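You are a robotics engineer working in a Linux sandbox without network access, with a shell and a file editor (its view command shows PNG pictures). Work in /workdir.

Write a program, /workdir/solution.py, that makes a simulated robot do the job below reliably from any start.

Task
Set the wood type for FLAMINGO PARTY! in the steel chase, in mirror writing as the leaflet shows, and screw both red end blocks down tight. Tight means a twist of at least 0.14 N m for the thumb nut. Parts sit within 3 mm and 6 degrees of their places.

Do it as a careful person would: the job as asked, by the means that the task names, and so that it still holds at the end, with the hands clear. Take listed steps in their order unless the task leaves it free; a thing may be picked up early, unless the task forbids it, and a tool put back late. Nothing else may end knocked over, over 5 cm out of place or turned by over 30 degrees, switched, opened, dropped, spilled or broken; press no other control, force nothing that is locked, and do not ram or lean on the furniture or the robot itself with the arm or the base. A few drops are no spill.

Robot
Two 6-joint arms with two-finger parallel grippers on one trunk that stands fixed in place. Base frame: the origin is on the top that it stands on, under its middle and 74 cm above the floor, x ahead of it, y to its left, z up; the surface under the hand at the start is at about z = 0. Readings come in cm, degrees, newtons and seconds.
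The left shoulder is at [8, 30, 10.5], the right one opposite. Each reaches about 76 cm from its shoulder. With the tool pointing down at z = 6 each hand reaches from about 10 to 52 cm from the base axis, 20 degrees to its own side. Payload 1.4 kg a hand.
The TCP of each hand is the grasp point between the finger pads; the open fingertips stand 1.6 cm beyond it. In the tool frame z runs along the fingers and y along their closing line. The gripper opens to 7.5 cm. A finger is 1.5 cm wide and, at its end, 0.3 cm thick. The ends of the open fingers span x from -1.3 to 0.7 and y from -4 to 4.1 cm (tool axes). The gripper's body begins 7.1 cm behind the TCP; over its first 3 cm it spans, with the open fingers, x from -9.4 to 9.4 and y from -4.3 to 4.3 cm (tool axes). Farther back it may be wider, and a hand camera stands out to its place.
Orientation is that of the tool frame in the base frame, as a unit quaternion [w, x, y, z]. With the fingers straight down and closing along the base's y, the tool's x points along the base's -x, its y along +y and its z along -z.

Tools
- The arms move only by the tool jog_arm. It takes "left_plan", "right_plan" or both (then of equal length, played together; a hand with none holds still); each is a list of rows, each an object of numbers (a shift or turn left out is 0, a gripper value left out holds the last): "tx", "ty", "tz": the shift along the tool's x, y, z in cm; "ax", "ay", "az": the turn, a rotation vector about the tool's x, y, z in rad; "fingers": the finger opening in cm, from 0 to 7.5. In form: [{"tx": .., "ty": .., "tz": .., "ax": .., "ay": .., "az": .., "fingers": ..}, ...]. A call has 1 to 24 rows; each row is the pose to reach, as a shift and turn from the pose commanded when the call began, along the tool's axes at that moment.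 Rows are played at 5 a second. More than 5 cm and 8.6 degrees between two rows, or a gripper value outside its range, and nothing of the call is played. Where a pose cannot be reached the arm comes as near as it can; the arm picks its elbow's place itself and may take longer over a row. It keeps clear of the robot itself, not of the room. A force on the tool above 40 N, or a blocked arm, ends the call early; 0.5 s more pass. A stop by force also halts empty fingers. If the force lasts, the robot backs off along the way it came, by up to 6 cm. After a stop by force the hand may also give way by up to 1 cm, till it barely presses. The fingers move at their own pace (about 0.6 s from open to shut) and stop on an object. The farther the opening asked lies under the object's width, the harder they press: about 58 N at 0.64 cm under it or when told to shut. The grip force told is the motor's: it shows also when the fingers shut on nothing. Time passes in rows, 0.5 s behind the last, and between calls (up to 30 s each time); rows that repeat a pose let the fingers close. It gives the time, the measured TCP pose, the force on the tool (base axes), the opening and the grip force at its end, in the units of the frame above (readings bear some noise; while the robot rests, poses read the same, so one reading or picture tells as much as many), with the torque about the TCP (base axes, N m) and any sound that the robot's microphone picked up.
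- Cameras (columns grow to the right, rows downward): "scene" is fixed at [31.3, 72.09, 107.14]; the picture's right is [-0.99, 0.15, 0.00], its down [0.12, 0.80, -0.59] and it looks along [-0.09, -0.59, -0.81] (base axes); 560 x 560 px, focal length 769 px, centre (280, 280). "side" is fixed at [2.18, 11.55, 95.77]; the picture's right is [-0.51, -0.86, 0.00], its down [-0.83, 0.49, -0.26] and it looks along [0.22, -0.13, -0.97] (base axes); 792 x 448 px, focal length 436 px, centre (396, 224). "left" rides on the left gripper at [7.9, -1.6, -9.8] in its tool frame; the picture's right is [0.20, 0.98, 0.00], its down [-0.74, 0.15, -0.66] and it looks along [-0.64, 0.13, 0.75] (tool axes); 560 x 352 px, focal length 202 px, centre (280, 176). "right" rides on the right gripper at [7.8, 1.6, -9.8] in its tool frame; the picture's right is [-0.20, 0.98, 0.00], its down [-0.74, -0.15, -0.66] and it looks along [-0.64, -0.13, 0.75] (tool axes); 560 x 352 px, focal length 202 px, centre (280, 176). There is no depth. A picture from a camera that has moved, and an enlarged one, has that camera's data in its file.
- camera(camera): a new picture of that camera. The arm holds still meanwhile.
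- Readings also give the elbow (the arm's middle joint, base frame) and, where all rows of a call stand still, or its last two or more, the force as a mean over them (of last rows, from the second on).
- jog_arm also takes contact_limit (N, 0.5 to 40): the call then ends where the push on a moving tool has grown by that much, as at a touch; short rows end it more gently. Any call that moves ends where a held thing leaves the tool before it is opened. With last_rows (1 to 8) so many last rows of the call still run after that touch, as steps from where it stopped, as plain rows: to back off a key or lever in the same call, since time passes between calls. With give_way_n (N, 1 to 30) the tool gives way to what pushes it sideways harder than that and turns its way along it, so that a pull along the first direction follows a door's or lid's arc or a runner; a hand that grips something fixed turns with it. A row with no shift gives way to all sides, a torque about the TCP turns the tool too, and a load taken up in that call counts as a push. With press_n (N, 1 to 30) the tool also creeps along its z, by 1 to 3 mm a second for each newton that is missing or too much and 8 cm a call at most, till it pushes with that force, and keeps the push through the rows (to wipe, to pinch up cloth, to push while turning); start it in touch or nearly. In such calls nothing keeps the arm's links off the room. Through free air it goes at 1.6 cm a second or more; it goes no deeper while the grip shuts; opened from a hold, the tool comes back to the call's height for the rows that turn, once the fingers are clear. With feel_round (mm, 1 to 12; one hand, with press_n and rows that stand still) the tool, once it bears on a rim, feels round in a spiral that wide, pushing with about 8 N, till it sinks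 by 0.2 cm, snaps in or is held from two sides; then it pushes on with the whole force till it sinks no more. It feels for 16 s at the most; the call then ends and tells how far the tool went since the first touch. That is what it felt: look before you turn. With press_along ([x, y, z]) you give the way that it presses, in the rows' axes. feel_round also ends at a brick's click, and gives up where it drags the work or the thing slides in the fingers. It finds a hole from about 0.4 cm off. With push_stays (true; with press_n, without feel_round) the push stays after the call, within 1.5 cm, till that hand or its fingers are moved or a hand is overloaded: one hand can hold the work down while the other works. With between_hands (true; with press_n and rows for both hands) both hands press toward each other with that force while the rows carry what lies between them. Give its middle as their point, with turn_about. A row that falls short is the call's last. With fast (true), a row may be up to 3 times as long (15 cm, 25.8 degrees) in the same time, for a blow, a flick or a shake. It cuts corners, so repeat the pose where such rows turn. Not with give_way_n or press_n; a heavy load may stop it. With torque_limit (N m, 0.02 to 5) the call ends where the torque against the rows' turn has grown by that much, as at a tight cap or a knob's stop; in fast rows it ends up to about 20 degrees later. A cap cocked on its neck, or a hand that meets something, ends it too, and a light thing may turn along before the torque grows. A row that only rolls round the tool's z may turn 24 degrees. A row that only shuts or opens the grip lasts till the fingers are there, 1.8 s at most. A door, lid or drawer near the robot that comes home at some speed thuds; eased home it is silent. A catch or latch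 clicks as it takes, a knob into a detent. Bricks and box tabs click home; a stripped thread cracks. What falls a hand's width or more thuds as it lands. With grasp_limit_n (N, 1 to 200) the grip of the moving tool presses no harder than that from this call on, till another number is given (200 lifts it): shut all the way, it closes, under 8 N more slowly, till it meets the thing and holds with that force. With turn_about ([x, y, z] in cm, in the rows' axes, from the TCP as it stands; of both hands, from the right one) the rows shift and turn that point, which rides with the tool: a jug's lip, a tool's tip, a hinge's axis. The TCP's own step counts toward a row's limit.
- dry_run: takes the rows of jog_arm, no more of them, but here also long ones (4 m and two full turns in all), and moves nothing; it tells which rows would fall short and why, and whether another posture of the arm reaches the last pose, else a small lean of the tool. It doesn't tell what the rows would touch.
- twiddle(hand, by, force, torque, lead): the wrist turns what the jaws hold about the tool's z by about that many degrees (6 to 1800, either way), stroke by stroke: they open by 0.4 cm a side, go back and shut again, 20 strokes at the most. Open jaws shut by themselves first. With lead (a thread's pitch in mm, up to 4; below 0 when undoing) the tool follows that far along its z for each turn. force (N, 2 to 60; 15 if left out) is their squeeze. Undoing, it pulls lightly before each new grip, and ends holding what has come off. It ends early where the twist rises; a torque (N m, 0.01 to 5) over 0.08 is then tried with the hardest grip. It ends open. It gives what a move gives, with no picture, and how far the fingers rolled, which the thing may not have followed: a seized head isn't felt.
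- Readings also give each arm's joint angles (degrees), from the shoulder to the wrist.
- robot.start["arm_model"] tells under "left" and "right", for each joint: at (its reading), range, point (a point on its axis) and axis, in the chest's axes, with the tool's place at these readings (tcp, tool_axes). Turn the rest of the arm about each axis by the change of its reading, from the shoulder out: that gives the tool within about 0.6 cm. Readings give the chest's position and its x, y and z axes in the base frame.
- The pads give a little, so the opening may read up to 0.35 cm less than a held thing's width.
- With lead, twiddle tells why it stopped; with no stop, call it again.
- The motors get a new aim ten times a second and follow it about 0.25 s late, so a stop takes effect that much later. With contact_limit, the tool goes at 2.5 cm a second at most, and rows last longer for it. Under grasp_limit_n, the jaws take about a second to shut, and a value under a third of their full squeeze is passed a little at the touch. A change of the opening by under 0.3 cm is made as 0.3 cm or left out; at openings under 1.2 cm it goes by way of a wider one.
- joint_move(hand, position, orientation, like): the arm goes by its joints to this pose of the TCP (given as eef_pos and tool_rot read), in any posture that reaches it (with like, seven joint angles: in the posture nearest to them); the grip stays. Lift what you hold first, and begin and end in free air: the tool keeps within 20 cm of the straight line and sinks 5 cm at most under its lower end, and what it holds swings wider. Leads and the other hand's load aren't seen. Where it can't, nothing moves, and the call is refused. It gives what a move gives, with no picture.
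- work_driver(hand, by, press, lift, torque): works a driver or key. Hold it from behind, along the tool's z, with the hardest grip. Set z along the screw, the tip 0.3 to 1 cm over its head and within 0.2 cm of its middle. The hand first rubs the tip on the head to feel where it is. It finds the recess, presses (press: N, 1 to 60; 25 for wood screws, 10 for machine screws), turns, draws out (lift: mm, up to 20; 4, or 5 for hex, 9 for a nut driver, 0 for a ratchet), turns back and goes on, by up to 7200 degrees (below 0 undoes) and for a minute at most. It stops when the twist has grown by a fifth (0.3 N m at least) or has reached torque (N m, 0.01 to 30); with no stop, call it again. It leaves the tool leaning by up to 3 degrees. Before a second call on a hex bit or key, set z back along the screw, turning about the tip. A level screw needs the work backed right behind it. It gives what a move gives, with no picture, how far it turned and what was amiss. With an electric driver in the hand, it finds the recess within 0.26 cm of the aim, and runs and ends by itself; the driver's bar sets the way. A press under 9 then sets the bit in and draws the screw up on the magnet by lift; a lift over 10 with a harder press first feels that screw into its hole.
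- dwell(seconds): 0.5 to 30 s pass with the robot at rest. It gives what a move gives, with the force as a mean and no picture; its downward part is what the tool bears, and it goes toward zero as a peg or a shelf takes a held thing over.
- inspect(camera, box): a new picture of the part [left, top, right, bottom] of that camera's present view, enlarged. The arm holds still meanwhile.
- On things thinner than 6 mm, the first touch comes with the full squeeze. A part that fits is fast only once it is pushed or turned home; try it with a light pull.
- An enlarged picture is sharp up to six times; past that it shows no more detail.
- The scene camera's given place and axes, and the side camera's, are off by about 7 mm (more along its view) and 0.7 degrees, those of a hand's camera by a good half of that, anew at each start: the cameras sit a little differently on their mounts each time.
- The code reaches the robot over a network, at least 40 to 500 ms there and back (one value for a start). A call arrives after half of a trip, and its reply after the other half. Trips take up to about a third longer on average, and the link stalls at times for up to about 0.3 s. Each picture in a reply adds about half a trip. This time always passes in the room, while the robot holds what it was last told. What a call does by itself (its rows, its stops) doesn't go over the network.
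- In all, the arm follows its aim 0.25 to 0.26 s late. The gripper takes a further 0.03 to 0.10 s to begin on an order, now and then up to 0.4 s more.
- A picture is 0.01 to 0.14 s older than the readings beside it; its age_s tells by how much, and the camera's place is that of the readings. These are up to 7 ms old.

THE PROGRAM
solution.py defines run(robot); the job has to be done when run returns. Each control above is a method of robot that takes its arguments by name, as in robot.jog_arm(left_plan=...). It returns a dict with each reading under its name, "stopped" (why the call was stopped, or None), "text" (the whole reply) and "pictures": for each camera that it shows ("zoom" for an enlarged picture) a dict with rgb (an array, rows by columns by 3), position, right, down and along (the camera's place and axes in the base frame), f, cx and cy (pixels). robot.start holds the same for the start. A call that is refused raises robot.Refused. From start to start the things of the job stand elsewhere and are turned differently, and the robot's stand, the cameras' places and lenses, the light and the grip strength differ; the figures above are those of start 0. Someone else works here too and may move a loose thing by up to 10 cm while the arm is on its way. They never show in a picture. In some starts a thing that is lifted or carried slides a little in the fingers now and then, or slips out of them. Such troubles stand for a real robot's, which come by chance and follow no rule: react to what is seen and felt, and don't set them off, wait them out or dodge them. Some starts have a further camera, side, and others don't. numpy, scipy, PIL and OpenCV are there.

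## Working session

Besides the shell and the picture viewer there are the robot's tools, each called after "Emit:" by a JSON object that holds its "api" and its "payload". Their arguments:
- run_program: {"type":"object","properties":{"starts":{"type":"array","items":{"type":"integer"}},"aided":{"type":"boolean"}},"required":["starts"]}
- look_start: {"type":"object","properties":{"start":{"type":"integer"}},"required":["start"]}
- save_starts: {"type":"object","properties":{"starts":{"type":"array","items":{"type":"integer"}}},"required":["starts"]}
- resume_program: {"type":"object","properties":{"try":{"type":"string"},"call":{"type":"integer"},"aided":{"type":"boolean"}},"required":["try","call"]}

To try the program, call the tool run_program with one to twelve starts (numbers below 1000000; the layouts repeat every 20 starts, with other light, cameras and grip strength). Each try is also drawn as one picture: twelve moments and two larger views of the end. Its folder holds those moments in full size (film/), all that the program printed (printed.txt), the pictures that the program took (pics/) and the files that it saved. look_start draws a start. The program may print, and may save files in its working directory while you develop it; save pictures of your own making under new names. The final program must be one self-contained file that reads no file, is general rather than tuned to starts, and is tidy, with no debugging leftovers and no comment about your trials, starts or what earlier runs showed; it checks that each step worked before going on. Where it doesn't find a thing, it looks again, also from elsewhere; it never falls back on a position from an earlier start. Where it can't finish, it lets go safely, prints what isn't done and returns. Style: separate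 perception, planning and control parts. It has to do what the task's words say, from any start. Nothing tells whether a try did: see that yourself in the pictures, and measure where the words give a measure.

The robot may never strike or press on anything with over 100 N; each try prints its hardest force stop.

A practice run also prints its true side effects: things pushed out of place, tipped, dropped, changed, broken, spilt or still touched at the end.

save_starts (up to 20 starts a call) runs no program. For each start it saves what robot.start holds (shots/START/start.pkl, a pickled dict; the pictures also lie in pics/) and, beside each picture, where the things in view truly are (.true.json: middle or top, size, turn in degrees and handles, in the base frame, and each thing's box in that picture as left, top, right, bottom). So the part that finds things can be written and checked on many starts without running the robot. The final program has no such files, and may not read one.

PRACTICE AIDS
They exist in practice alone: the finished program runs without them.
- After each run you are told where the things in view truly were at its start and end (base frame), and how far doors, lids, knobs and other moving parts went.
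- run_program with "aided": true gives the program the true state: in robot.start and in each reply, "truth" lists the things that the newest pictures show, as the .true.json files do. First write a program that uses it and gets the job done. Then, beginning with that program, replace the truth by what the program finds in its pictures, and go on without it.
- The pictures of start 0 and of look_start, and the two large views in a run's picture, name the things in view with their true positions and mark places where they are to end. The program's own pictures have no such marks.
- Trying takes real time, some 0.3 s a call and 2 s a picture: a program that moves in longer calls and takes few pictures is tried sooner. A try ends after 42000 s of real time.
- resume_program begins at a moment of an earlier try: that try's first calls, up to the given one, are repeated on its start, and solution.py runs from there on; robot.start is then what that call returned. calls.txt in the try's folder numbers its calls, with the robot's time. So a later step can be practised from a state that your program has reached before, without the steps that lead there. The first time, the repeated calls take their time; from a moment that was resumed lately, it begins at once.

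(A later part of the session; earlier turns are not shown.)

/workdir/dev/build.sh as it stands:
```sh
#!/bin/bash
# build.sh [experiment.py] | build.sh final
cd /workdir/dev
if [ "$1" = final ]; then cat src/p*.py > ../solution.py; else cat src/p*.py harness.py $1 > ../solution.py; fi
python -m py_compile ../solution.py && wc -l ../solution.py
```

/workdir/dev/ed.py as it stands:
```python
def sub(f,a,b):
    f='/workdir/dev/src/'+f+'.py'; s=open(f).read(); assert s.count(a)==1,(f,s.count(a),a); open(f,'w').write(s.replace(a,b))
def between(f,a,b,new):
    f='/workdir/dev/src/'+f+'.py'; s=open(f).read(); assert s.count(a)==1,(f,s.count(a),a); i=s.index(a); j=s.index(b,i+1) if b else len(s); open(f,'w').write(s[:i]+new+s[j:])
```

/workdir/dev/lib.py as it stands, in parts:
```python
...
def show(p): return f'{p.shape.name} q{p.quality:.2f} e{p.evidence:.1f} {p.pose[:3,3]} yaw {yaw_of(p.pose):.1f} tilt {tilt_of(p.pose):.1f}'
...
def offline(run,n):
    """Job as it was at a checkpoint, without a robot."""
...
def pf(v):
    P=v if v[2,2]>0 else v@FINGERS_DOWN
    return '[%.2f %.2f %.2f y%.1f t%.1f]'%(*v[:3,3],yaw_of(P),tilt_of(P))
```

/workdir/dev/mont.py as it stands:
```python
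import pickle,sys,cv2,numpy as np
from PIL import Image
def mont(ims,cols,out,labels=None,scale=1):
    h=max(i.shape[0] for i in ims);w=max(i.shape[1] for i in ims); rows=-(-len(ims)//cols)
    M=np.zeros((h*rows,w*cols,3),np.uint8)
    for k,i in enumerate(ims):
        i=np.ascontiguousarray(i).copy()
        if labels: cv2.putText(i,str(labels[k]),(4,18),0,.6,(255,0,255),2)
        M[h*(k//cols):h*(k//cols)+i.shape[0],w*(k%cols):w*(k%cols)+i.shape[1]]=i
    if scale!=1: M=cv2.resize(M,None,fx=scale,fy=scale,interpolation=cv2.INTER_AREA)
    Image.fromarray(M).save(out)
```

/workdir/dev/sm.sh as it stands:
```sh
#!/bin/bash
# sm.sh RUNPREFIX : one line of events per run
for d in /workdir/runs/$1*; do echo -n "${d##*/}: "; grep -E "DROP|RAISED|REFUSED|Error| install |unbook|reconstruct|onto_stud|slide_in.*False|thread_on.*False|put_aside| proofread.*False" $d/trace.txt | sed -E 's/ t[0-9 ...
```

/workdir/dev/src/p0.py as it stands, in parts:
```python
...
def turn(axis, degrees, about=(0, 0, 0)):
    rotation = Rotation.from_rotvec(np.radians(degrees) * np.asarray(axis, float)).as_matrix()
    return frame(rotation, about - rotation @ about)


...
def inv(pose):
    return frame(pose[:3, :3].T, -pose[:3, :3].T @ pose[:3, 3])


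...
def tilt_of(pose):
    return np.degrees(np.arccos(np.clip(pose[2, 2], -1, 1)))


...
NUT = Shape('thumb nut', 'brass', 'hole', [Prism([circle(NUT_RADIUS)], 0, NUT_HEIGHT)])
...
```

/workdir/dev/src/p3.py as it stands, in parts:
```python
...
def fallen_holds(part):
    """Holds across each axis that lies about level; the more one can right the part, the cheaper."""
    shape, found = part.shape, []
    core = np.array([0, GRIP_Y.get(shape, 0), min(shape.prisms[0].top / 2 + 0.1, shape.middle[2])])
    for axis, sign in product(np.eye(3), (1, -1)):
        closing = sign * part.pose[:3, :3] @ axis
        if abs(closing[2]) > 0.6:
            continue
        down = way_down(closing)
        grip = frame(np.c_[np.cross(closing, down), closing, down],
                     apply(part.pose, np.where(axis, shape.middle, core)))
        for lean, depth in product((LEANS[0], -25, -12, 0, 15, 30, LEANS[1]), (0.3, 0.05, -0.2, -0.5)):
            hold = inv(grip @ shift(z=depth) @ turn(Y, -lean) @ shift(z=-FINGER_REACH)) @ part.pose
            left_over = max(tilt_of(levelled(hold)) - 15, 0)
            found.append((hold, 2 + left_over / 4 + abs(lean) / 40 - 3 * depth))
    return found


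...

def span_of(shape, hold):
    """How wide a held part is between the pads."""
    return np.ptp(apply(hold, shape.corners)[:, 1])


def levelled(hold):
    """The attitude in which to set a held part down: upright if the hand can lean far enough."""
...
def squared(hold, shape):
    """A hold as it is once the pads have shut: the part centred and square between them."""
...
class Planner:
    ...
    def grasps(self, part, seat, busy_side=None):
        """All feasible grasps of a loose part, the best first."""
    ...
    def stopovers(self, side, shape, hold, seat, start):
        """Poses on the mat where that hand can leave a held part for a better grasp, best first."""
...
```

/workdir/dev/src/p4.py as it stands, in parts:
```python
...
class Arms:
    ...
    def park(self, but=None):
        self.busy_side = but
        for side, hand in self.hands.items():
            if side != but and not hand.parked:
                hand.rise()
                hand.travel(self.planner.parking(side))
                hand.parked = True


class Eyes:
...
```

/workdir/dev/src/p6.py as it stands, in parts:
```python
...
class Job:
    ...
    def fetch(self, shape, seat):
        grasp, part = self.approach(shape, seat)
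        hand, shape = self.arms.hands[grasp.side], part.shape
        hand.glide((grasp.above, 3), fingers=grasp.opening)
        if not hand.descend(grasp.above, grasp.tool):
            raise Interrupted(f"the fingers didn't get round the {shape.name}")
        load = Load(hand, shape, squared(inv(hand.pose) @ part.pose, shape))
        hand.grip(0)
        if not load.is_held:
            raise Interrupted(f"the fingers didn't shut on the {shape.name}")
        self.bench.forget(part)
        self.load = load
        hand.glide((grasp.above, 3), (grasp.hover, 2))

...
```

```bash
cd /workdir/dev; sed -n 1,400p src/p1.py
```

```text
# ======================================================================================
# Perception: pictures and colours
# ======================================================================================

MAT_COLOUR = np.array([47.0, 78.0, 64.5], np.float32)   # every camera is balanced to see this
BODY, MARK = 1, 2


def sample(image, pixels):
    grid = pixels.reshape(len(pixels), -1, 2).astype(np.float32)
    values = cv2.remap(image, grid[..., 0], grid[..., 1], cv2.INTER_LINEAR)
    return values.reshape(pixels.shape[:-1] + image.shape[2:])


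def told_pose(picture):
    """Where the robot believes the camera to be, in its base frame."""
    axes = np.array([picture['right'], picture['down'], picture['along']], float).T
    left, _, right = np.linalg.svd(axes)
    return frame(left @ right, picture['position'])


class Camera:
    """A pinhole camera somewhere in the world."""

    def __init__(self, size, focal, centre, pose):
        self.size, self.focal, self.centre, self.pose = np.array(size), focal, np.array(centre), pose

    def depth(self, points):
        return (np.asarray(points, float) - self.pose[:3, 3]) @ self.pose[:3, 2]

    def project(self, points):
        local = (np.asarray(points, float) - self.pose[:3, 3]) @ self.pose[:3, :3]
        return local[..., :2] / np.maximum(local[..., 2:], 1e-3) * self.focal + self.centre

    def on_plane(self, pixel, z):
        ray = self.pose[:3, :3] @ np.r_[(pixel - self.centre) / self.focal, 1]
        return self.pose[:3, 3] + ray * (z - self.pose[2, 3]) / min(ray[2], -1e-3)

    def scale(self, point):
        """Pixels per cm at that point."""
        return self.focal / max(self.depth(point), 1e-3)

    def elevation(self, point):
        """How steeply the camera looks down on a point."""
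        return np.degrees(np.arcsin(unit(self.pose[:3, 3] - point)[2]))

    def inside(self, pixels, margin=0.0):
        return ((pixels >= margin) & (pixels <= self.size - 1 - margin)).all(-1)

    def index(self, pixels):
        """The rows and columns nearest to these pixels."""
        return tuple(np.int32((pixels + 0.5).clip(0, self.size - 1)).T[::-1])

    def shows(self, point, radius=0.0):
        return self.depth(point) > 3 and self.inside(self.project(point), radius * self.scale(point))

    def across(self, points, directions):
        """Pixels of world points on edges, and the edges' normals in the picture."""
        pixels = self.project(points)
        tangents = unit(self.project(points + 0.01 * directions) - pixels)
        return pixels, tangents[:, ::-1] * (-1, 1)

    def pull(self, pose, points, normals):
        """How far points of a thing move along these picture normals for a step of its pose."""
        to_camera = inv(self.pose) @ pose
        local = apply(to_camera, points)
        slant = (normals * local[:, :2]).sum(1) / local[:, 2]
        linear = (np.c_[normals, -slant] * self.focal / local[:, 2:]) @ to_camera[:3, :3]
        return np.c_[linear, np.cross(points, linear)]

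    def draw(self, shape, pose):
        """The picture that a part would give: 0, BODY or MARK for each pixel."""
        image = np.zeros(self.size[::-1], np.uint8)
        from_below = apply(inv(pose), self.pose[:3, 3])[2] < shape.high[2]
        for prism in sorted(shape.prisms, key=lambda p: from_below and not p.is_mark):
            bottom, top = (16 * self.project(apply(pose, prism.corners))).clip(-1e6, 1e6)
            if not prism.is_mark:
                cv2.fillConvexPoly(image, cv2.convexHull(np.int32([*bottom, *top])), BODY, shift=4)
                continue
            layers = min(2 + int(np.linalg.norm(top[0] - bottom[0]) / 32), 12)
            for layer in np.int32(np.linspace(bottom, top, layers)):
                cv2.fillPoly(image, [layer[span] for span in prism.spans], MARK, shift=4)
        return image


class View(Camera):
    """A picture, with its camera's place in the world and its colour balance."""

    def __init__(self, picture, pose, gain=1.0):
        self.rgb, self.gain = np.asarray(picture['rgb'], np.float32), gain
        self.located = False    # whether the mat's grid bore the pose out
        self.hidden = np.zeros(self.rgb.shape[:2], bool)    # where known things would hide a part,
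        self.accounted = None                               # and where they look as expected (0 to 1)
        self.known_scores = {}
        super().__init__(self.rgb.shape[1::-1], picture['f'],
                         (picture['cx'] - 0.5, picture['cy'] - 0.5), pose)

    def from_above(self, image, z, low, high, step):
        """An image of this view laid out on a level plane, indexed by x and y."""
        x, y = np.meshgrid(*(np.arange(a, b, step) for a, b in zip(low, high)), indexing='ij')
        points = np.dstack([x, y, np.full_like(x, z)])
        return sample(image, self.project(points).clip(-9, 9999)) * (self.depth(points) > 3)

    @cached_property
    def smooth(self):
        return cv2.GaussianBlur(self.rgb * np.float32(self.gain), (0, 0), 0.7)

    @cached_property
    def colours(self):
        """For each colour class, how much each pixel looks like it (0 to 1)."""
        r, g, b = cv2.split(self.smooth + 4)
        redness, warmth, light = np.log(r / g), np.log(g / b), (r + g + b) / 3
        around = np.ones((5, 5))
        reddish = ramp(redness, 0.42, 0.58)
        brass = ramp(warmth + 0.13 * reddish, 0.49, 0.58)    # also where it mirrors an end block
        # Where it mirrors the leaflet, brass is nearly as pale as wood: its yellow parts tell.
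        brass = np.maximum(brass, ramp(warmth, 0.38, 0.45) * cv2.dilate(cv2.erode(brass, around), around, iterations=6))
        red = reddish * (1 - brass)
        green = ramp(redness, -0.16, -0.28) * (1 - brass)
        warm = ramp(warmth, 0.12, 0.22)
        grey = (1 - green) * (1 - red) * (1 - warm)
        ink = grey * ramp(light, 125, 95)
        wood = warm * ramp(redness, -0.16, -0.03) * (1 - red) * (1 - brass)
        # On a blurred edge the bright wood lends its hue to the ink: part the two by brightness.
        darkest, brightest = cv2.erode(r, around), cv2.dilate(r, around)
        lent = wood * cv2.dilate(ink, around) * ramp((r - darkest) / (brightest - darkest + 1), 0.6, 0.4)
        wood, ink = wood - lent, ink + lent
        # The flank of a raised face takes on the wood's hue too, but is darker than any wood.
        wood, ink = wood * ramp(light, 36, 48), ink + wood * ramp(light, 60, 48)
        # Or it mirrors the mat, and is darker than that.
        green, ink = green * ramp(light, 21, 27), ink + green * ramp(light, 27, 21)
        # Brass mirrors the mat, but keeps much more yellow than that has.
        brass = np.maximum(brass, ramp(warmth, 0.3, 0.42) * ramp(redness, -0.08, -0.16))
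        return {'red': red, 'brass': brass, 'green': green, 'wood': wood, 'ink': ink,
                'steel': grey * ramp(light, 70, 100), 'hole': ramp(r, 130, 90)}

    def scores(self, shape):
        """How well each pixel fits a part's body and its mark, and how much it speaks for either."""
        if shape.body not in self.known_scores:
            likeness = np.dstack([self.colours[name] for name in (shape.body, shape.mark)])
            matches, hidden = 2 * likeness - 1, self.hidden[..., None]
            votes = matches if self.accounted is None else np.minimum(matches, likeness - self.accounted[..., None])
            self.known_scores[shape.body] = np.dstack([np.where(hidden, matches.clip(0.6), matches),
                                                       np.where(hidden, votes.clip(0), votes)])
        return self.known_scores[shape.body]


class Patch:
    """The surroundings of a point in a view at a set scale, to hold drawings of parts against."""
    FINE = 3

    def __init__(self, view, shape, point, radius, pixels_per_cm):
        zoom, side = pixels_per_cm / view.scale(point), 2 * round(radius * pixels_per_cm) + 1
        offset = side // 2 - zoom * view.project(point)
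        scores = cv2.warpAffine(cv2.GaussianBlur(view.scores(shape), (0, 0), 0.25 / min(zoom, 1)),
                                np.c_[zoom * np.eye(2), offset], (side, side), borderValue=(-0.5,) * 4)
        self.matches, self.votes = scores[..., :2].copy(), scores[..., 2:].copy()
        self.camera = Camera((side * self.FINE,) * 2, view.focal * zoom * self.FINE,
                             (view.centre * zoom + offset + 0.5) * self.FINE - 0.5, view.pose)

    def coverage(self, shape, pose):
        """For each pixel, the shares that the part's body and mark would cover."""
        drawn = self.camera.draw(shape, pose)
        masks = cv2.merge([cv2.compare(drawn, label, cv2.CMP_EQ) for label in (BODY, MARK)])
        return np.float32(cv2.resize(masks, self.votes.shape[:2], interpolation=cv2.INTER_AREA)) / 255


def mat_mask(rgb):
    r, g, b = np.moveaxis(cv2.GaussianBlur(rgb, (0, 0), 0.8), 2, 0)
    return ((g - r) / (g + r + 10) > 0.11) & (g > 0.95 * b)


def colour_gain(view):
    """The gains that give the mat its known colour; None where too little of it shows."""
    mask = mat_mask(view.rgb)
    return MAT_COLOUR / np.median(view.rgb[mask], 0) if mask.mean() > 0.04 else None


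def peak_offset(before, top, after):
    return np.clip(0.5 * (before - after) / np.minimum(before - 2 * top + after, -1e-6), -1, 1)


def robust_weights(misses, sigma):
    return 1 / sigma ** 2 / (1 + (misses / sigma / 2) ** 2) ** 2


# ======================================================================================
# Perception: where a camera is, by the mat's border and grid
# ======================================================================================

def grid_pieces():
    xs, ys = (np.arange(1 - half, half, GRID_PITCH) for half in MAT_HALF)
    pieces = [((x, y + 1, 0), Y) for x in xs for y in ys[:-1]]
    pieces += [((x + 1, y, 0), X) for x in xs[:-1] for y in ys]
    return (np.array(column, float) for column in zip(*pieces))


def outline_points(half, z, step):
    """Points around a level rectangle; the picture normals of these point outwards."""
    corners = np.c_[rectangle(half[0], -half[1], half[1]), np.full(4, z)]
    return along_lines(zip(corners, np.roll(corners, -1, 0)), step)


GRID_POINTS, GRID_DIRECTIONS = grid_pieces()
BORDER_POINTS, BORDER_DIRECTIONS = outline_points(MAT_HALF, 0, 1.0)


class CameraLocator:
    """Moves a view's pose until the mat's border and grid lie where the picture shows them."""

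    def __init__(self, view, covariance):
        self.view, self.guess = view, view.pose
        self.prior = np.linalg.inv(covariance)      # of a step in the camera's own frame
        self.information = self.prior
        ahead = np.c_[np.eye(2, 3), -skew(Z * view.pose[2, 3])[:2]]
        self.doubt = np.sqrt(np.linalg.eigvalsh(ahead @ covariance @ ahead.T).max())   # cm on the mat
        self.green = mat_mask(view.rgb).astype(np.float32)
        self.clear = cv2.erode(self.green, np.ones((5, 5)))
        grey = np.log(view.rgb @ np.float32([0.4, 0.4, 0.2]) + 10) * self.clear
        fine, coarse = (cv2.GaussianBlur(grey, (0, 0), sigma)
                        / np.maximum(cv2.GaussianBlur(self.clear, (0, 0), sigma), 1e-3)
                        for sigma in (0.7, 2.2))
        self.ridges = np.clip((fine - coarse) * 100, -6, 6)

    def locate(self):
        """True if the view's pose is now borne out by the picture."""
        view = self.view
        if self.green.mean() < 0.04:
            return False
        if self.doubt < 0.45:
            if self.follow_grid((4, 3, 2, 1.5))[1]:
                return True
            view.pose = self.guess
        for reach in (40, 20, 8, 5):
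            points, normals, targets = self.border(reach)
            self.solve(points, normals, targets, 0.15, reach / 6)
        rough, scatter = view.pose, np.linalg.cholesky(np.linalg.inv(self.information))
        best = (-1, False, self.guess, self.prior)
        steps = np.random.default_rng(0).normal(size=(30, 6)) @ scatter.T
        for step in [np.zeros(6), *steps]:
            view.pose = rough @ exp6(step)
            score, good = self.follow_grid((8, 6, 4, 3, 2, 1.5))
            on_border = self.border(2)[0]
            on_ends = np.count_nonzero(np.abs(on_border[:, 1]) == MAT_HALF[1])
            # The grid repeats: unless the guess is close, only a side and an end tell the square.
            good &= self.doubt < 0.45 or min(on_ends, len(on_border) - on_ends) >= 5
            if score + len(on_border) > best[0]:
                best = (score + len(on_border), good, view.pose, self.information)
            if good and len(on_border) >= 0.8 * len(points):
                break
        _, good, pose, self.information = best
        view.pose = pose if good else self.guess
        return good

    def follow_grid(self, reaches):
        for reach in reaches:
            points, normals, targets, strength, tried = self.grid(reach)
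            misses = self.solve(points, normals, targets, strength ** 2 / 4, 0.14 * reach ** 1.4)
        fitting = np.abs(misses) < 0.5
        return strength[fitting].sum(), fitting.sum() > max(25, (0.48 if self.doubt < 0.25 else 0.6) * tried)

    def grid(self, reach):
        view = self.view
        seen = (view.depth(GRID_POINTS) > 4) & view.inside(view.project(GRID_POINTS))
        points, directions = GRID_POINTS[seen], GRID_DIRECTIONS[seen]
        if not len(points):
            return points, np.zeros((0, 2)), np.zeros(0), np.zeros(0), 0
        pixels, normals = view.across(points, directions)
        beside = view.project(points + 0.1 * np.cross(directions, Z)) - pixels
        pitch = np.abs((beside * normals).sum(1)) * GRID_PITCH / 0.1
        offsets = np.arange(-np.ceil(reach) - 1, np.ceil(reach) + 1.01, 0.5)
        line = view.project(points[:, None] + np.linspace(-0.85, 0.85, 14)[:, None] * directions[:, None])
        probes = line[:, :, None] + normals[:, None, None] * offsets[:, None]
        clear = sample(self.clear, probes) > 0.99
        counts = clear.sum(1)
        profile = (sample(self.ridges, probes) * clear).sum(1) / np.maximum(counts, 1)
        allowed = (counts >= 8) & (np.abs(offsets) <= np.minimum(reach, 0.45 * pitch)[:, None])
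        allowed &= (pitch > 6)[:, None]
        rows = np.arange(len(points))
        at = np.argmax(np.where(allowed, profile, -9), 1).clip(1, len(offsets) - 2)
        before, top, after = (profile[rows, at + k] for k in (-1, 0, 1))
        found = allowed[rows, at] & (top >= np.maximum(before, after)) & (top > 0)
        found &= np.minimum(counts[rows, at - 1], counts[rows, at + 1]) >= 8
        targets = (pixels * normals).sum(1) + offsets[at] + 0.5 * peak_offset(before, top, after)
        return (points[found], normals[found], targets[found], np.minimum(top[found], 2),
                allowed.any(1).sum())

    def border(self, reach):
        view = self.view
        seen = (view.depth(BORDER_POINTS) > 3) & view.inside(view.project(BORDER_POINTS), -reach)
        points = BORDER_POINTS[seen]
        if not len(points):
            return points, np.zeros((0, 2)), np.zeros(0)
        pixels, normals = view.across(points, BORDER_DIRECTIONS[seen])
        offsets = np.arange(-reach - 5, reach + 6.0)
        probes = pixels[:, None] + normals[:, None] * offsets[:, None]
        green, bright = sample(self.green, probes) > 0.5, sample(view.rgb, probes).min(2) > 70
        ends = green[:, :-6] & green[:, 2:-4] & ~green[:, 3:-3] & ~green[:, 6:] & bright[:, 6:]
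        outermost = ends.shape[1] - 1 - np.argmax(ends[:, ::-1], 1)
        targets = (pixels * normals).sum(1) + offsets[outermost + 2]
        found = ends.any(1)
        return points[found], normals[found], targets[found]

    def solve(self, points, normals, targets, weights, sigma):
        view = self.view
        for _ in range(3):
            misses = targets - (view.project(points) * normals).sum(1)
            pull = -view.pull(np.eye(4), points, normals) @ adjoint(view.pose)
            weighted = pull.T * weights * robust_weights(misses, sigma)
            self.information = weighted @ pull + self.prior
            gradient = weighted @ misses + self.prior @ log6(inv(view.pose) @ self.guess)
            view.pose = view.pose @ exp6(np.linalg.solve(self.information, gradient))
        return misses


PLAN_STEP = 0.4


def find_rectangle(plan, origin, half, yaws):
    """The pose of the rectangle that covers the highest values of a plan, and their mean."""
    reach = round(np.linalg.norm(half) / PLAN_STEP) + 1
    plan = cv2.copyMakeBorder(np.float32(plan), *[reach] * 4, cv2.BORDER_CONSTANT, value=0)
    best = (-np.inf, None)
    for yaw in yaws:
        corners = apply(turn(Z, yaw), np.c_[rectangle(half[0], -half[1], half[1]), np.zeros(4)])
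        stencil = np.zeros((2 * reach + 1,) * 2, np.float32)
        cv2.fillConvexPoly(stencil, np.int32(16 * (corners[:, 1::-1] / PLAN_STEP + reach)), 1, shift=4)
        _, score, _, cell = cv2.minMaxLoc(cv2.matchTemplate(plan, stencil, cv2.TM_CCORR))
        if score > best[0]:
            best = (score, flat(*(origin + PLAN_STEP * np.array(cell[::-1])), 0, yaw))
    return best[1], best[0] * PLAN_STEP ** 2 / (4 * half.prod())


def find_mat(pictures):
    """The mat's rough pose in the base frame, or None. What one camera misses, another sees."""
    low, high = np.array([0, -70]), np.array([70, 70])
    plans = []
    for picture in pictures:
        view = View(picture, told_pose(picture))
        plans.append(view.from_above(np.float32(mat_mask(view.rgb)), MAT_THICKNESS, low, high, PLAN_STEP))
    plan = np.minimum(sum(plans), 1) + 0.5 * sum(plans)
    rough, cover = find_rectangle(plan, low, MAT_HALF, range(-20, 21))
    return shift(z=MAT_THICKNESS) @ rough if cover > 0.4 else None


# ======================================================================================
# Perception: the chase, the parts and the fingertips
# ======================================================================================

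CHASE_POINTS, CHASE_DIRECTIONS = outline_points(CHASE_HALF, CHASE_TOP, 0.25)
ALL_ATTITUDES = [turn(Z, yaw) @ turn(X, tilt) @ turn(Z, spin)
                 for tilt, spins in ((0, 1), (30, 8), (60, 12), (90, 12), (120, 12), (150, 8), (180, 1))
                 for spin in np.arange(spins) * 360 / spins for yaw in range(0, 360, 18)]
QUARTER_TURNS = [frame(rotation) for rotation in Rotation.create_group('O').as_matrix()]
WALL_PIECE = Shape('piece of a wall', 'steel', 'steel', [Prism([rectangle(0.5, -0.5, 0.5)], -CHASE_TOP, 0)])
WALL_PIECES = ([(x, y, CHASE_TOP) for x in (-4.5, -0.9, 0, 0.9, 4.5) for y in np.linspace(-9.9, 9.9, 21)]
               + [(x, y, CHASE_TOP) for x in np.linspace(-3.6, 3.6, 9) for y in (-9.9, 9.9)])


def find_edges(view, pixels, normals, sides, reach):
    """Where the colour changes as expected along each normal, as offsets from the pixels.

    sides lists for each point and colour class +1 where the class should lie behind the edge,
    -1 where it should lie ahead of it and 0 where it doesn't matter.
    """
    offsets = np.arange(-reach - 3, reach + 3.01, 0.5)
    probes = pixels[:, None] + normals[:, None] * offsets[:, None]
    likeness = sum(sample(view.colours[name], probes) * sign[:, None] for name, sign in sides.items())
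    change = (likeness[:, :-12] + likeness[:, 2:-10] - likeness[:, 10:-2] - likeness[:, 12:]) / 2
    rgb = sample(view.smooth, probes)
    slope = np.linalg.norm(rgb[:, 2:] - rgb[:, :-2], axis=2)
    offsets = offsets[6:-6]
    fitness = np.clip(change, 0, 1) * np.sqrt(slope[:, 5:-5]) * np.exp(-(offsets / reach) ** 2 / 2)
    rows, at = np.arange(len(pixels)), np.argmax(fitness, 1)
    found = change[rows, at] > 0.3
    at = at + np.argmax([slope[rows, at + 5 + k] for k in range(-2, 3)], 0) - 2
    fine = peak_offset(*(slope[rows, at + 5 + k] for k in (-1, 0, 1)))
    return 0.5 * (at + fine) - reach, found & view.inside(pixels, 3)


@dataclass
class Matches:
    """Points on a thing's edges, and where a view has them along their normals in the picture."""
    view: View
    points: np.ndarray
    normals: np.ndarray
    targets: np.ndarray

    def misses(self, pose):
        return self.targets - (self.view.project(apply(pose, self.points)) * self.normals).sum(1)


def improve_pose(pose, all_matches, sigma, guess, freedom):
    """Gauss-Newton steps that bring edge points onto their targets, held back by a guess."""
    prior = np.diag(1 / freedom ** 2)
    for _ in range(3):
        information, gradient = prior, prior @ log6(inv(pose) @ guess)
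        for matches in all_matches:
            misses, pull = matches.misses(pose), matches.view.pull(pose, matches.points, matches.normals)
            weighted = pull.T * robust_weights(misses, sigma) / 8   # neighbouring points err alike
```

```bash
cd /workdir/dev; sed -n 400,572p src/p1.py; sed -n 638,720p src/p1.py
```

```text
            weighted = pull.T * robust_weights(misses, sigma) / 8   # neighbouring points err alike
            information, gradient = information + weighted @ pull, gradient + weighted @ misses
        pose = pose @ exp6(np.linalg.solve(information, gradient))
    return pose


def fit_chase(view, guess, slack=0.5, need_end=False):
    """The chase's pose by the outer edges of its top, or None where they don't fit."""
    pose, freedom = guess, spread((slack, slack / 2, 1e-3), (1e-2, 1e-2, 3 * slack))
    first = np.ceil(slack * view.focal / view.pose[2, 3] + 1)
    for reach in (first, max(3, first // 2), 2, 2):
        pixels, normals = view.across(apply(pose, CHASE_POINTS), CHASE_DIRECTIONS @ pose[:3, :3].T)
        sides = {'steel': np.full(len(pixels), 0.3), 'green': np.full(len(pixels), -0.3)}
        offsets, found = find_edges(view, pixels, normals, sides, reach)
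        targets = (pixels * normals).sum(1) + offsets
        matches = Matches(view, CHASE_POINTS[found], normals[found], targets[found])
        pose = improve_pose(pose, [matches], reach / 6, guess, freedom)
    on_side = np.abs(CHASE_DIRECTIONS[found][np.abs(matches.misses(pose)) < 0.7, 1]) > 0.5
    return pose if on_side.sum() >= 25 and (~on_side).sum() >= 20 * need_end else None


def find_chase(view):
    """Looks for the chase all over the mat; both of its ends have to be in the picture."""
    steel = view.colours['steel'] - view.colours['green']
    plan = view.from_above(steel, CHASE_TOP, -MAT_HALF, MAT_HALF, PLAN_STEP)
    rough, cover = find_rectangle(plan, -MAT_HALF, CHASE_HALF, range(-40, 41, 2))
    return fit_chase(view, rough, 1.0, need_end=True) if cover > 0.4 else None


def judge(views, shape, pose):
    """The part at that pose, with how well the pictures agree."""
    scale, verdicts = 40, []
    for view in views:
        patch = Patch(view, shape, apply(pose, shape.middle), 1.3 * shape.radius + 0.2, scale)
        cover = patch.coverage(shape, pose)
        (body, mark), (body_area, mark_area) = (cover * patch.matches).sum((0, 1)), cover.sum((0, 1))
        quality = (body + mark) / (body_area + mark_area + 1)
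        if unit(apply(inv(pose), view.pose[:3, 3]))[2] > 0.35:      # the face shows, and has to fit
            quality = min(quality, (mark + 20) / (mark_area + 20) + 0.4)
        verdicts.append((quality, (cover * patch.votes).sum() / scale ** 2))
    return Part(shape, pose, *np.mean(verdicts, 0))


def match_edges(view, shape, pose, reach, usable):
    """Finds those of a part's usable edges that should show in a view; None if hardly any do."""
    points, directions = (column[usable] for column in shape.edges)
    drawn = view.draw(shape, pose)
    pixels, normals = view.across(apply(pose, points), directions @ pose[:3, :3].T)
    behind, ahead = (drawn[view.index(pixels + k * normals)] for k in (-1.6, 1.6))
    visible = (behind != ahead) & ~view.hidden[view.index(pixels)]
    if visible.sum() < 12:
        return None
    points, pixels, normals = points[visible], pixels[visible], normals[visible]
    sides = {name: 1.0 * (behind[visible] == label) - (ahead[visible] == label)
             for name, label in ((shape.body, BODY), (shape.mark, MARK))}
    offsets, found = find_edges(view, pixels, normals, sides, reach)
    targets = (pixels * normals).sum(1) + offsets
    return Matches(view, points[found], normals[found], targets[found])


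def fit_part(views, shape, guess, freedom, slack=0.3, usable=slice(None)):
    """Moves a part from a guess till its edges lie on those in the pictures."""
    pose, first = guess, max(3, np.ceil(slack * views[0].scale(apply(guess, shape.middle))))
    for reach in (first, max(3, first // 1.5), max(3, first // 3), 3, 2):
        matches = [match_edges(view, shape, pose, reach, usable) for view in views]
        pose = improve_pose(pose, list(filter(None, matches)), reach / 4, guess, freedom)
    return judge(views, shape, pose)


def shortlist(view, point, candidates, slack, count):
    """The best of many (shape, pose) guesses near a point, each slid to its best place."""
    scale = 12
    radius = max(shape.radius for shape, _ in candidates)
    patch = Patch(view, candidates[0][0], point, 1.15 * radius + slack, scale)
    margin = round(slack * scale)
    ranked = []
    for shape, pose in candidates:
        stencil = patch.coverage(shape, pose)[margin:-margin, margin:-margin]
        _, score, _, at = cv2.minMaxLoc(cv2.matchTemplate(patch.votes, stencil, cv2.TM_CCORR))
        ranked.append((score, shape, pose, (np.array(at) - margin) * patch.FINE))
    ranked.sort(key=lambda entry: -entry[0])
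    chosen = []
    for _, shape, pose, slide in ranked:
        if not any(shape is s and angle_between(pose, p) < 18 for s, p in chosen):
            middle = apply(pose, shape.middle)
            moved = patch.camera.on_plane(patch.camera.project(middle) + slide, middle[2])
            chosen.append((shape, shift(*(moved - middle)) @ pose))
        if len(chosen) == count:
            break
    return chosen


def recognise(view, bench, colour, point):
    """The loose part of that colour near a point, by trying every kind in every direction."""
    excess = np.abs(point[:2]) - MAT_HALF
    outward = np.eye(3)[np.argmax(excess)] * np.sign(point)
    candidates = []
    for shape in SHAPES_BY_COLOUR[colour]:
        for tilt in (0, 20) if -0.8 < excess.max() < 2 else (0,):
            for yaw in range(0, 1 if shape is NUT else 360, 15):
                attitude = turn(np.cross(Z, outward), tilt) @ turn(Z, yaw)
                candidates.append((shape, bench.rest(shape, point, attitude)[0]))
    fits = [fit_loose([view], bench, *entry) for entry in shortlist(view, point, candidates, 1.2, 6)]
    part = confirm(view, best_of(fits))
    missing = bench.missing(colour, point)
    if part.quality >= GOOD_FIT + 0.1 or not 0 < len(missing) <= 3:
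        return part
    on_mat, on_chase, on_type = (view.on_plane(view.project(point), z) for z in (1.0, 2.0, 3.7))
    middles = [on_mat if bench.beside_chase(on_chase) > 1 else on_chase]
    if any(np.linalg.norm(other.centre[:2] - on_type[:2]) < 2 for other in bench.fixed()):
        middles.append(on_type)
    return best_of([part] + [recognise_fallen([view], bench, missing, middle) for middle in middles])


def in_context(view, bench, colour, point):
    """The view, with what the chase and the known parts hide and explain of a part at a point."""
    known = [part for part in bench.parts() if part.certain and view.shows(part.centre, -part.shape.radius)]
    walls = [Part(WALL_PIECE, bench.chase @ shift(*at)) for at in WALL_PIECES if bench.beside_chase(point) < 3]
    expected, hidden = np.zeros((2, *view.size[::-1]), np.uint8)
    for part in sorted(known + walls, key=lambda part: -view.depth(part.centre)):
        drawn = view.draw(part.shape, part.pose)
        if part.shape.body == colour:
            expected = np.where(drawn, drawn, expected)
        if view.depth(part.centre) < view.depth(point):
            hidden |= drawn
    play = np.ones((round(0.2 * view.scale(point)) | 1,) * 2)
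    shape, result = SHAPES_BY_COLOUR[colour][0], copy(view)
    result.hidden, result.known_scores = hidden > 0, {}
    result.accounted = sum(view.colours[name] * cv2.dilate(np.uint8(expected == label), play)
                           for name, label in ((shape.body, BODY), (shape.mark, MARK)))
    return result


def recognise_fallen(views, bench, shapes, middle, guesses=()):
    """A part of one of these kinds in any attitude, also where it lies on the chase or its type."""
    views = [in_context(view, bench, shapes[0].body, middle) for view in views]
    candidates = [(shape, shift(*middle) @ attitude @ shift(*-shape.middle))
                  for shape in shapes for attitude in ALL_ATTITUDES]
    guesses = [*guesses, *(entry for view in views for entry in shortlist(view, middle, candidates, 1.2, 8))]
    fits = [fit_fallen(views, bench, *entry) for entry in guesses]
    for _ in range(2):      # a box looks much the same on any of its faces: try them all
        best = best_of(fits)
        turned = [judge(views, shape, best.pose @ shift(*best.shape.middle) @ quarter @ shift(*-shape.middle))
                  for shape in shapes for quarter in QUARTER_TURNS]
        fits += [fit_fallen(views, bench, part.shape, part.pose) for part in sorted(turned, key=merit)[-6:]]
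    best = best_of(fits)
    return replace(confirm(views[0], best), certain=False) if best.is_upright else best


def fit_fallen(views, bench, shape, pose, freedom=spread(0.7, 15)):
    """Fits a part that may lean on anything."""
    part = fit_part(views, shape, pose, freedom, 0.45)
    if shape is NUT:
        axis = part.pose[:3, 2] * np.sign(part.pose[2, 2])
        level = unit(np.cross(Z + 1e-3 * X, axis))
        part.pose = frame(np.c_[level, np.cross(axis, level), axis], part.centre) @ shift(*-shape.middle)
    core = apply(part.pose, 0.7 * shape.corners + 0.3 * shape.middle)
    if (core[:, 2] < bench.floor(core)).any():
        part.evidence *= 0.7
    if not bench.is_on_chase(part):
        lying = bench.fallen(shape, part.pose)
        middle = views[0].on_plane(views[0].project(part.centre), lying.centre[2])
        resting = fit_loose(views, bench, shape, shift(*(middle - lying.centre)) @ lying.pose)
        part = resting if resting.quality > part.quality - 0.06 / len(views) else part
    return replace(part, certain=False)


def fit_loose(views, bench, shape, pose):
    """Fits a loose part, given that it rests on something."""
    return fit_part(views, shape, *bench.rest(shape, apply(pose, shape.middle), frame(pose[:3, :3])))


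def reconstruct(views, bench, part):

def fit_seated(view, shape, pose):
    """A part in the chase: type may stand off along its row, a part on a stud may stand high."""
    play = (0.15, 0.5, 0.1) if shape.body == 'wood' else (0.07, 0.07, 0.6)
    part = fit_part([view], shape.when_seated, pose, spread(play, 3), 0.5)
    if shape.body == 'wood':    # its neighbours hide its body: only the face counts
        part = judge([view], replace(shape, prisms=shape.prisms[1:]), part.pose)
    return replace(part, shape=shape)


def merit(part):
    return part.evidence * abs(part.quality)


def best_of(parts):
    return max(parts, key=merit)


def is_gone(view, part):
    """True where the picture shows mostly bare mat or table in a part's place."""
    covered = view.draw(part.shape, part.pose) > 0
    return (view.colours['green'] + view.colours['steel'])[covered].mean() > 0.4


def explained(view, colour, parts):
    """The pixels that those of these parts take up which have that colour."""
    mask = np.zeros(view.size[::-1], np.uint8)
    for part in parts:
        if part.shape.body == colour and view.shows(part.centre, -part.shape.radius):
            mask |= view.draw(part.shape, part.pose)
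    return cv2.dilate(mask, np.ones((3, 3))) > 0


def is_new(view, part, known):
    """False where a part that was made out is mostly just one of the known ones again."""
    covered = view.draw(part.shape, part.pose) > 0
    return explained(view, part.shape.body, known)[covered].sum() < 0.6 * covered.sum()


def unexplained(view, colour, known):
    """How much each pixel looks like a part of that colour, other than the known ones."""
    image = view.colours[colour].copy()
    if colour == 'wood':
        image += view.colours['ink'] * ramp(cv2.blur(image, (7, 7)), 0.15, 0.4)
    image[explained(view, colour, known)] = 0
    return image


def spots(view, colour, known):
    """Places in the work area where a colour shows that the known parts don't explain."""
    step, height = 0.25, 0.7 if colour == 'brass' else 1.2
    plan = view.from_above(unexplained(view, colour, known), height, WORK_AREA[0] - 2, WORK_AREA[1] + 2, step)
    plan = cv2.GaussianBlur(plan, (0, 0), 0.8 / step)
    peaks = np.argwhere((plan == cv2.dilate(plan, np.ones((9, 9)))) & (plan > 0.27))
    points = np.c_[WORK_AREA[0] - 2 + step * peaks, np.full(len(peaks), height)]
    within = ((points[:, :2] > WORK_AREA[0]) & (points[:, :2] < WORK_AREA[1])).all(1)
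    return points[within][np.argsort(-plan[tuple(peaks[within].T)])]


def find_fingertip(view, expected):
    """The pixel of a fingertip's outermost corner, which points to the top of the picture."""
    scale = view.focal / 13
    dark = cv2.morphologyEx(np.uint8(view.colours['ink'] > 0.5), cv2.MORPH_OPEN, np.ones((3, 3)))
    _, pieces = cv2.connectedComponents(dark)
    rows, columns = np.indices(dark.shape)
    near = np.hypot(columns - expected[0], rows - expected[1]) < 1.8 * scale
    fingers = np.intersect1d(pieces[near], pieces[-1])
    finger = near & np.isin(pieces, fingers[fingers > 0])
    if not finger.any():
        return None
    top = rows[finger].min()
    slices = [columns[finger & (rows == round(top + cm * scale))] for cm in (0.12, 0.4)]
    if not (0.12 < len(slices[0]) / scale < 0.55 and 0.3 < len(slices[1]) / scale < 0.95):
        return None
    return np.array([slices[0].mean(), top - 0.5])
```

```bash
cd /workdir/dev; python - <<'E'
from ed import *
sub('p4','''                hand.parked = True
''','''                hand.parked = True
                hand.aim_known = False      # whatever stops the other arm also moves this one's aim
''')
sub('p3','''            left_over = max(tilt_of(levelled(hold)) - 15, 0)
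''','''            left_over = max(tilt_of(levelled(top_first(hold, shape))) - 15, 0)
''')
sub('p3','''def span_of(shape, hold):''','''def top_first(hold, shape):
    """A nut is the same both ways up, so its face that is nearer to the hand counts as its top."""
    return hold @ turn(X, 180, shape.middle) if shape is NUT and hold[2, 2] > 0 else hold


def span_of(shape, hold):''')
sub('p6','''squared(inv(hand.pose) @ part.pose, shape))''','''squared(top_first(inv(hand.pose) @ part.pose, shape), shape))''')
E
cat > t55.py <<'E'
from lib import *
import sys
j,seat=offline('027_start9',int(sys.argv[1]))
P=j.planner
for part in j.bench.loose:
  if part.shape is NUT:
    for g in P.grasps(part,seat)[:3]:
        print(show(part),g.side,pf(g.tool),g.cost)
    g=P.grasps(part,seat)[0]
    hold=squared(top_first(g.hold,NUT),NUT)
    for pose in islice(P.stopovers(g.side,NUT,hold,seat,part.centre),2):
        print('   ',pf(pose),pf(pose@inv(hold)))
E
python t55.py 588; python t55.py 647
```

```text
thumb nut q0.99 e2.8 [0.66 7.11 0.96] yaw 86.7 tilt 89.7 left [0.36 7.13 2.54 y-3.3 t30.0] 11.768420776657807
thumb nut q0.99 e2.8 [0.66 7.11 0.96] yaw 86.7 tilt 89.7 left [0.36 7.13 2.29 y-3.3 t30.0] 11.792926465287305
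thumb nut q0.99 e2.8 [0.66 7.11 0.96] yaw 86.7 tilt 89.7 right [0.36 7.13 2.54 y-3.3 t30.0] 12.31105206651881
    [6.09 8.15 0.33 y60.0 t20.3] [6.35 8.61 1.90 y60.0 t40.0]
    [6.09 6.15 0.33 y60.0 t20.3] [6.35 6.61 1.90 y60.0 t40.0]
thumb nut q0.92 e3.3 [4.01 7.62 0.96] yaw -153.5 tilt 90.0 left [3.28 9.09 1.79 y-63.5 t45.0] 9.303594587587405
thumb nut q0.92 e3.3 [4.01 7.62 0.96] yaw -153.5 tilt 90.0 left [3.28 9.09 2.04 y-63.5 t45.0] 10.053594459870158
thumb nut q0.92 e3.3 [4.01 7.62 0.96] yaw -153.5 tilt 90.0 left [3.43 8.79 2.04 y-63.5 t30.0] 10.177402779584536
    [6.02 2.04 0.16 y60.0 t5.0] [6.37 2.65 1.86 y60.0 t40.0]
    [8.02 12.04 0.16 y60.0 t5.0] [8.37 12.65 1.86 y60.0 t40.0]
```

```bash
cd /workdir/dev; ./build.sh e0.py
```

```text
2624 ../solution.py
```

Emit:
{"api": "run_program", "payload": {"starts": [10,13,14,15]}}

```text
start 10: the program ran to its end; ended at 1563 s after 906 calls; force stops 0; side effects: none; picture: runs/028_start10/film.png
truly, at the start (base frame, cm): type chase middle [31.6, -4.5, 1.7], turned -89.0 degrees; letter block middle [27.3, -26.8, 1.8], turned -89.0 degrees; letter block middle [34.3, -21.2, 1.8], turned -89.0 degrees; letter block middle [40.9, 17.5, 1.8], turned -89.0 degrees; letter block middle [32.2, -26.3, 1.8], turned 101.0 degrees; letter block middle [48.4, 5.1, 1.8], turned 26.0 degrees; letter block middle [34.4, -32.4, 1.8], turned -89.0 degrees; letter block middle [41.3, -26.7, 1.8], turned -89.0 degrees; letter block middle [33.9, 17.4, 1.8], turned -89.0 degrees; flamingo block middle [33.8, 23.0, 1.8], turned -89.0 degrees; letter block middle [26.9, 11.8, 1.8], turned -89.0 degrees; letter block middle [25.8, -34.9, 1.8], turned 9.0 degrees; letter block middle [33.9, 11.8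, 1.8], turned -89.0 degrees; letter block middle [27.3, -21.2, 1.8], turned -89.0 degrees; letter block middle [26.8, 23.0, 1.8], turned -89.0 degrees; exclamation block middle [41.3, -21.1, 1.8], turned -89.0 degrees
truly, at the end (base frame, cm): type chase middle [31.5, -4.5, 1.7], turned -90.0 degrees; letter block middle [34.2, -13.1, 2.2], turned -90.0 degrees; letter block middle [34.3, -11.5, 2.2], turned -90.0 degrees; letter block middle [34.3, -9.7, 2.2], turned -90.0 degrees; letter block middle [34.3, -7.7, 2.2], turned -90.0 degrees; letter block middle [34.2, -6.1, 2.2], turned 90.0 degrees; letter block middle [34.2, -4.6, 2.2], turned -90.0 degrees; letter block middle [34.2, -2.7, 2.2], turned -90.0 degrees; letter block middle [34.2, -0.8, 2.2], turned -90.0 degrees; flamingo block middle [28.8, -12.9, 2.2], turned -90.0 degrees; letter block middle [28.9, -11.0, 2.2], turned -90.0 degrees; letter block middle [28.8, -9.2, 2.2], turned -90.0 degrees; letter block middle [28.8, -7.2, 2.2], turned -90.0 degrees; letter block middle [28.8, -5.4, 2.2], turned -90.0 degrees; letter block middle [28.8, -3.6, 2.2], turned -90.0 degrees; exclamation block middle [28.8, -2.0, 2.2], turned -89.0 degrees
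calls 906 t 1562.5 cpu 79

start 13: the program ran to its end; ended at 1259 s after 897 calls; force stops 0; side effects: none; picture: runs/028_start13/film.png
truly, at the start (base frame, cm): type chase middle [26.2, -9.3, 1.7], turned -90.0 degrees; letter block middle [21.7, -31.6, 1.8], turned -90.0 degrees; letter block middle [28.7, -26.0, 1.8], turned -90.0 degrees; letter block middle [35.7, 12.6, 1.8], turned -90.0 degrees; letter block middle [28.7, -31.6, 1.8], turned -90.0 degrees; letter block middle [43.0, 1.8, 1.8], turned 36.0 degrees; letter block middle [28.7, -37.2, 1.8], turned -90.0 degrees; letter block middle [35.7, -31.6, 1.8], turned -90.0 degrees; letter block middle [28.7, 12.6, 1.8], turned -90.0 degrees; flamingo block middle [28.7, 18.2, 1.8], turned -90.0 degrees; letter block middle [21.7, 7.0, 1.8], turned -90.0 degrees; letter block middle [18.0, -48.6, 1.2], turned -4.0 degrees; letter block middle [28.7, 7.0, 1.8], turned -90.0 degrees; letter block middle [21.7, -26.0, 1.8], turned -90.0 degrees; letter block middle [21.7, 18.2, 1.8], turned -90.0 degrees; exclamation block middle [38.2, -24.8, 1.8], turned -152.0 degrees
truly, at the end (base frame, cm): type chase middle [26.1, -9.3, 1.7], turned -90.0 degrees; letter block middle [28.8, -17.9, 2.2], turned -90.0 degrees; letter block middle [28.8, -16.3, 2.2], turned -90.0 degrees; letter block middle [28.8, -14.6, 2.2], turned -90.0 degrees; letter block middle [28.8, -12.5, 2.2], turned -90.0 degrees; letter block middle [28.8, -10.9, 2.2], turned 90.0 degrees; letter block middle [28.8, -9.4, 2.2], turned -90.0 degrees; letter block middle [28.8, -7.5, 2.2], turned -90.0 degrees; letter block middle [28.8, -5.6, 2.2], turned -90.0 degrees; flamingo block middle [23.4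, -17.7, 2.2], turned -90.0 degrees; letter block middle [23.4, -15.8, 2.2], turned -90.0 degrees; letter block middle [23.4, -13.9, 2.2], turned -90.0 degrees; letter block middle [23.4, -12.0, 2.2], turned -90.0 degrees; letter block middle [23.4, -10.2, 2.2], turned -90.0 degrees; letter block middle [23.5, -8.3, 2.2], turned -90.0 degrees; exclamation block middle [23.4, -6.8, 2.2], turned -90.0 degrees
Stopped: the chase can't be found.
Not in place or not tight: end block, thumb nut, thumb nut
calls 897 t 1258.8 cpu 157

start 14: the program ran to its end; ended at 1338 s after 894 calls; force stops 0; side effects: none; picture: runs/028_start14/film.png
truly, at the start (base frame, cm): type chase middle [31.2, -4.3, 1.7], turned -90.0 degrees; letter block middle [26.7, -26.6, 1.8], turned -90.0 degrees; letter block middle [33.7, -21.0, 1.8], turned -90.0 degrees; letter block middle [40.7, 17.6, 1.8], turned -90.0 degrees; letter block middle [33.7, -26.6, 1.8], turned -90.0 degrees; letter block middle [47.7, 7.5, 1.8], turned 97.0 degrees; letter block middle [33.7, -32.2, 1.8], turned -90.0 degrees; letter block middle [40.7, -26.6, 1.8], turned -90.0 degrees; letter block middle [33.7, 17.6, 1.8], turned -90.0 degrees; flamingo block middle [33.7, 23.2, 1.8], turned -90.0 degrees; letter block middle [26.7, 12.0, 1.8], turned -90.0 degrees; letter block middle [16.1, -35.2, 1.2], turned -74.0 degrees; letter block middle [33.7, 12.0, 1.8], turned -90.0 degrees; letter block middle [26.7, -21.0, 1.8], turned -90.0 degrees; letter block middle [26.7, 23.2, 1.8], turned -90.0 degrees; exclamation block middle [40.7, -21.0, 1.8], turned -90.0 degrees
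truly, at the end (base frame, cm): type chase middle [31.2, -4.4, 1.7], turned -90.0 degrees; letter block middle [33.8, -13.0, 2.2], turned -91.0 degrees; letter block middle [33.8, -11.4, 2.2], turned -91.0 degrees; letter block middle [33.8, -9.6, 2.2], turned -91.0 degrees; letter block middle [33.8, -7.6, 2.2], turned -91.0 degrees; letter block middle [33.9, -6.0, 2.2], turned 89.0 degrees; letter block middle [33.9, -4.5, 2.2], turned -91.0 degrees; letter block middle [33.9, -2.6, 2.2], turned -91.0 degrees; letter block middle [33.9, -0.7, 2.2], turned -91.0 degrees; flamingo block middle [28.4, -12.7, 2.2], turned -90.0 degrees; letter block middle [28.4, -10.8, 2.2], turned -90.0 degrees; letter block middle [28.4, -9.0, 2.2], turned -90.0 degrees; letter block middle [28.5, -7.1, 2.2], turned -90.0 degrees; letter block middle [28.4, -5.2, 2.2], turned -90.0 degrees; letter block middle [28.4, -3.4, 2.2], turned -90.0 degrees; exclamation block middle [28.5, -1.8, 2.2], turned -90.0 degrees
calls 894 t 1338.2 cpu 78

start 15: the program ran to its end; ended at 1383 s after 809 calls; force stops 0; side effects: none; picture: runs/028_start15/film.png
truly, at the start (base frame, cm): type chase middle [26.2, -9.3, 1.7], turned -90.0 degrees; letter block middle [21.7, -31.6, 1.8], turned -90.0 degrees; letter block middle [28.7, -26.0, 1.8], turned -90.0 degrees; letter block middle [35.7, 12.6, 1.8], turned -90.0 degrees; letter block middle [25.9, -30.8, 1.8], turned 178.0 degrees; letter block middle [35.7, 7.0, 1.8], turned -90.0 degrees; letter block middle [28.7, -37.2, 1.8], turned -90.0 degrees; letter block middle [35.7, -31.6, 1.8], turned -90.0 degrees; letter block middle [28.7, 12.6, 1.8], turned -90.0 degrees; flamingo block middle [28.7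, 18.2, 1.8], turned -90.0 degrees; letter block middle [21.7, 7.0, 1.8], turned -90.0 degrees; letter block middle [17.4, -43.5, 1.5], turned 149.0 degrees; letter block middle [28.7, 7.0, 1.8], turned -90.0 degrees; letter block middle [21.7, -26.0, 1.8], turned -90.0 degrees; letter block middle [21.7, 18.2, 1.8], turned -90.0 degrees; exclamation block middle [35.7, -26.0, 1.8], turned -90.0 degrees
truly, at the end (base frame, cm): type chase middle [26.1, -9.3, 1.7], turned -90.0 degrees; letter block middle [28.7, -18.0, 2.2], turned -90.0 degrees; letter block middle [28.8, -16.4, 2.2], turned -90.0 degrees; letter block middle [23.4, -14.0, 2.2], turned -90.0 degrees; letter block middle [28.7, -12.6, 2.2], turned -90.0 degrees; letter block middle [28.8, -10.9, 2.2], turned -90.0 degrees; letter block middle [28.8, -9.4, 2.2], turned -90.0 degrees; letter block middle [28.8, -7.6, 2.2], turned -90.0 degrees; letter block middle [28.8, -5.6, 2.2], turned -90.0 degrees; flamingo block middle [23.3, -17.7, 2.2], turned -90.0 degrees; letter block middle [23.4, -15.8, 2.2], turned -90.0 degrees; letter block middle [28.8, -14.6, 2.2], turned -90.0 degrees; letter block middle [23.4, -12.1, 2.2], turned -90.0 degrees; letter block middle [23.4, -10.2, 2.2], turned -90.0 degrees; letter block middle [23.4, -8.4, 2.2], turned -90.0 degrees; exclamation block middle [23.4, -6.9, 2.2], turned -90.0 degrees
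calls 809 t 1383.0 cpu 66
```

```bash
cd /workdir/dev; W=130 ./sm.sh 028 | cut -c1-2500; grep -c . ../runs/028_start13/trace.txt; ls ../runs/028_start10 ../runs/028_start10/film
```

```text
028_start10: [F,L,A,M] #147 ! was taken for I #165 I isnt where it was #175 I regrasp aside [I,N,G,O,fl,P] #344 A regrasp aside [A,R,T,Y,!,ba] #528 end block regrasp aside [en,en,th,th] 
028_start13: [F,L,A,M,I,N,G,O] #250 R:balloon? q0.91 t22 [fl,P,A,R,T,Y,!] #435 R:balloon? q0.91 t22 [ba,en] #550 thread_on False #554 end block regrasp aside #608 thread_on False #612 end block regrasp aside #736 right arm was stopped: stopped in row 6 right hand: arm was blocked; commanded pose is now measured one #815 right arm was stopped: stopped in row 7 right hand: arm was blocked; commanded pose is now measured one #896 GiveUpchase cant be found 
028_start14: [F,L,A,M,I,N,G,O,fl,P] #315 A regrasp aside [A,R,T,Y,!,ba,en,en,th,th] 
028_start15: [F,L,A,M,I,N,G,O,fl,P,A,R,T,Y,!,ba,en] #499 thread_on False #503 end block regrasp aside [en,th,th] 
1116
../runs/028_start10:
calls.pkl
calls.txt
cases.pkl
ckpt.pkl
film
film.png
pics
printed.txt
solution.py
trace.txt

../runs/028_start10/film:
00_0s.png
01_44s.png
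02_92s.png
03_153s.png
04_245s.png
05_381s.png
06_523s.png
07_684s.png
08_848s.png
09_1044s.png
10_1289s.png
11_1563s.png
```

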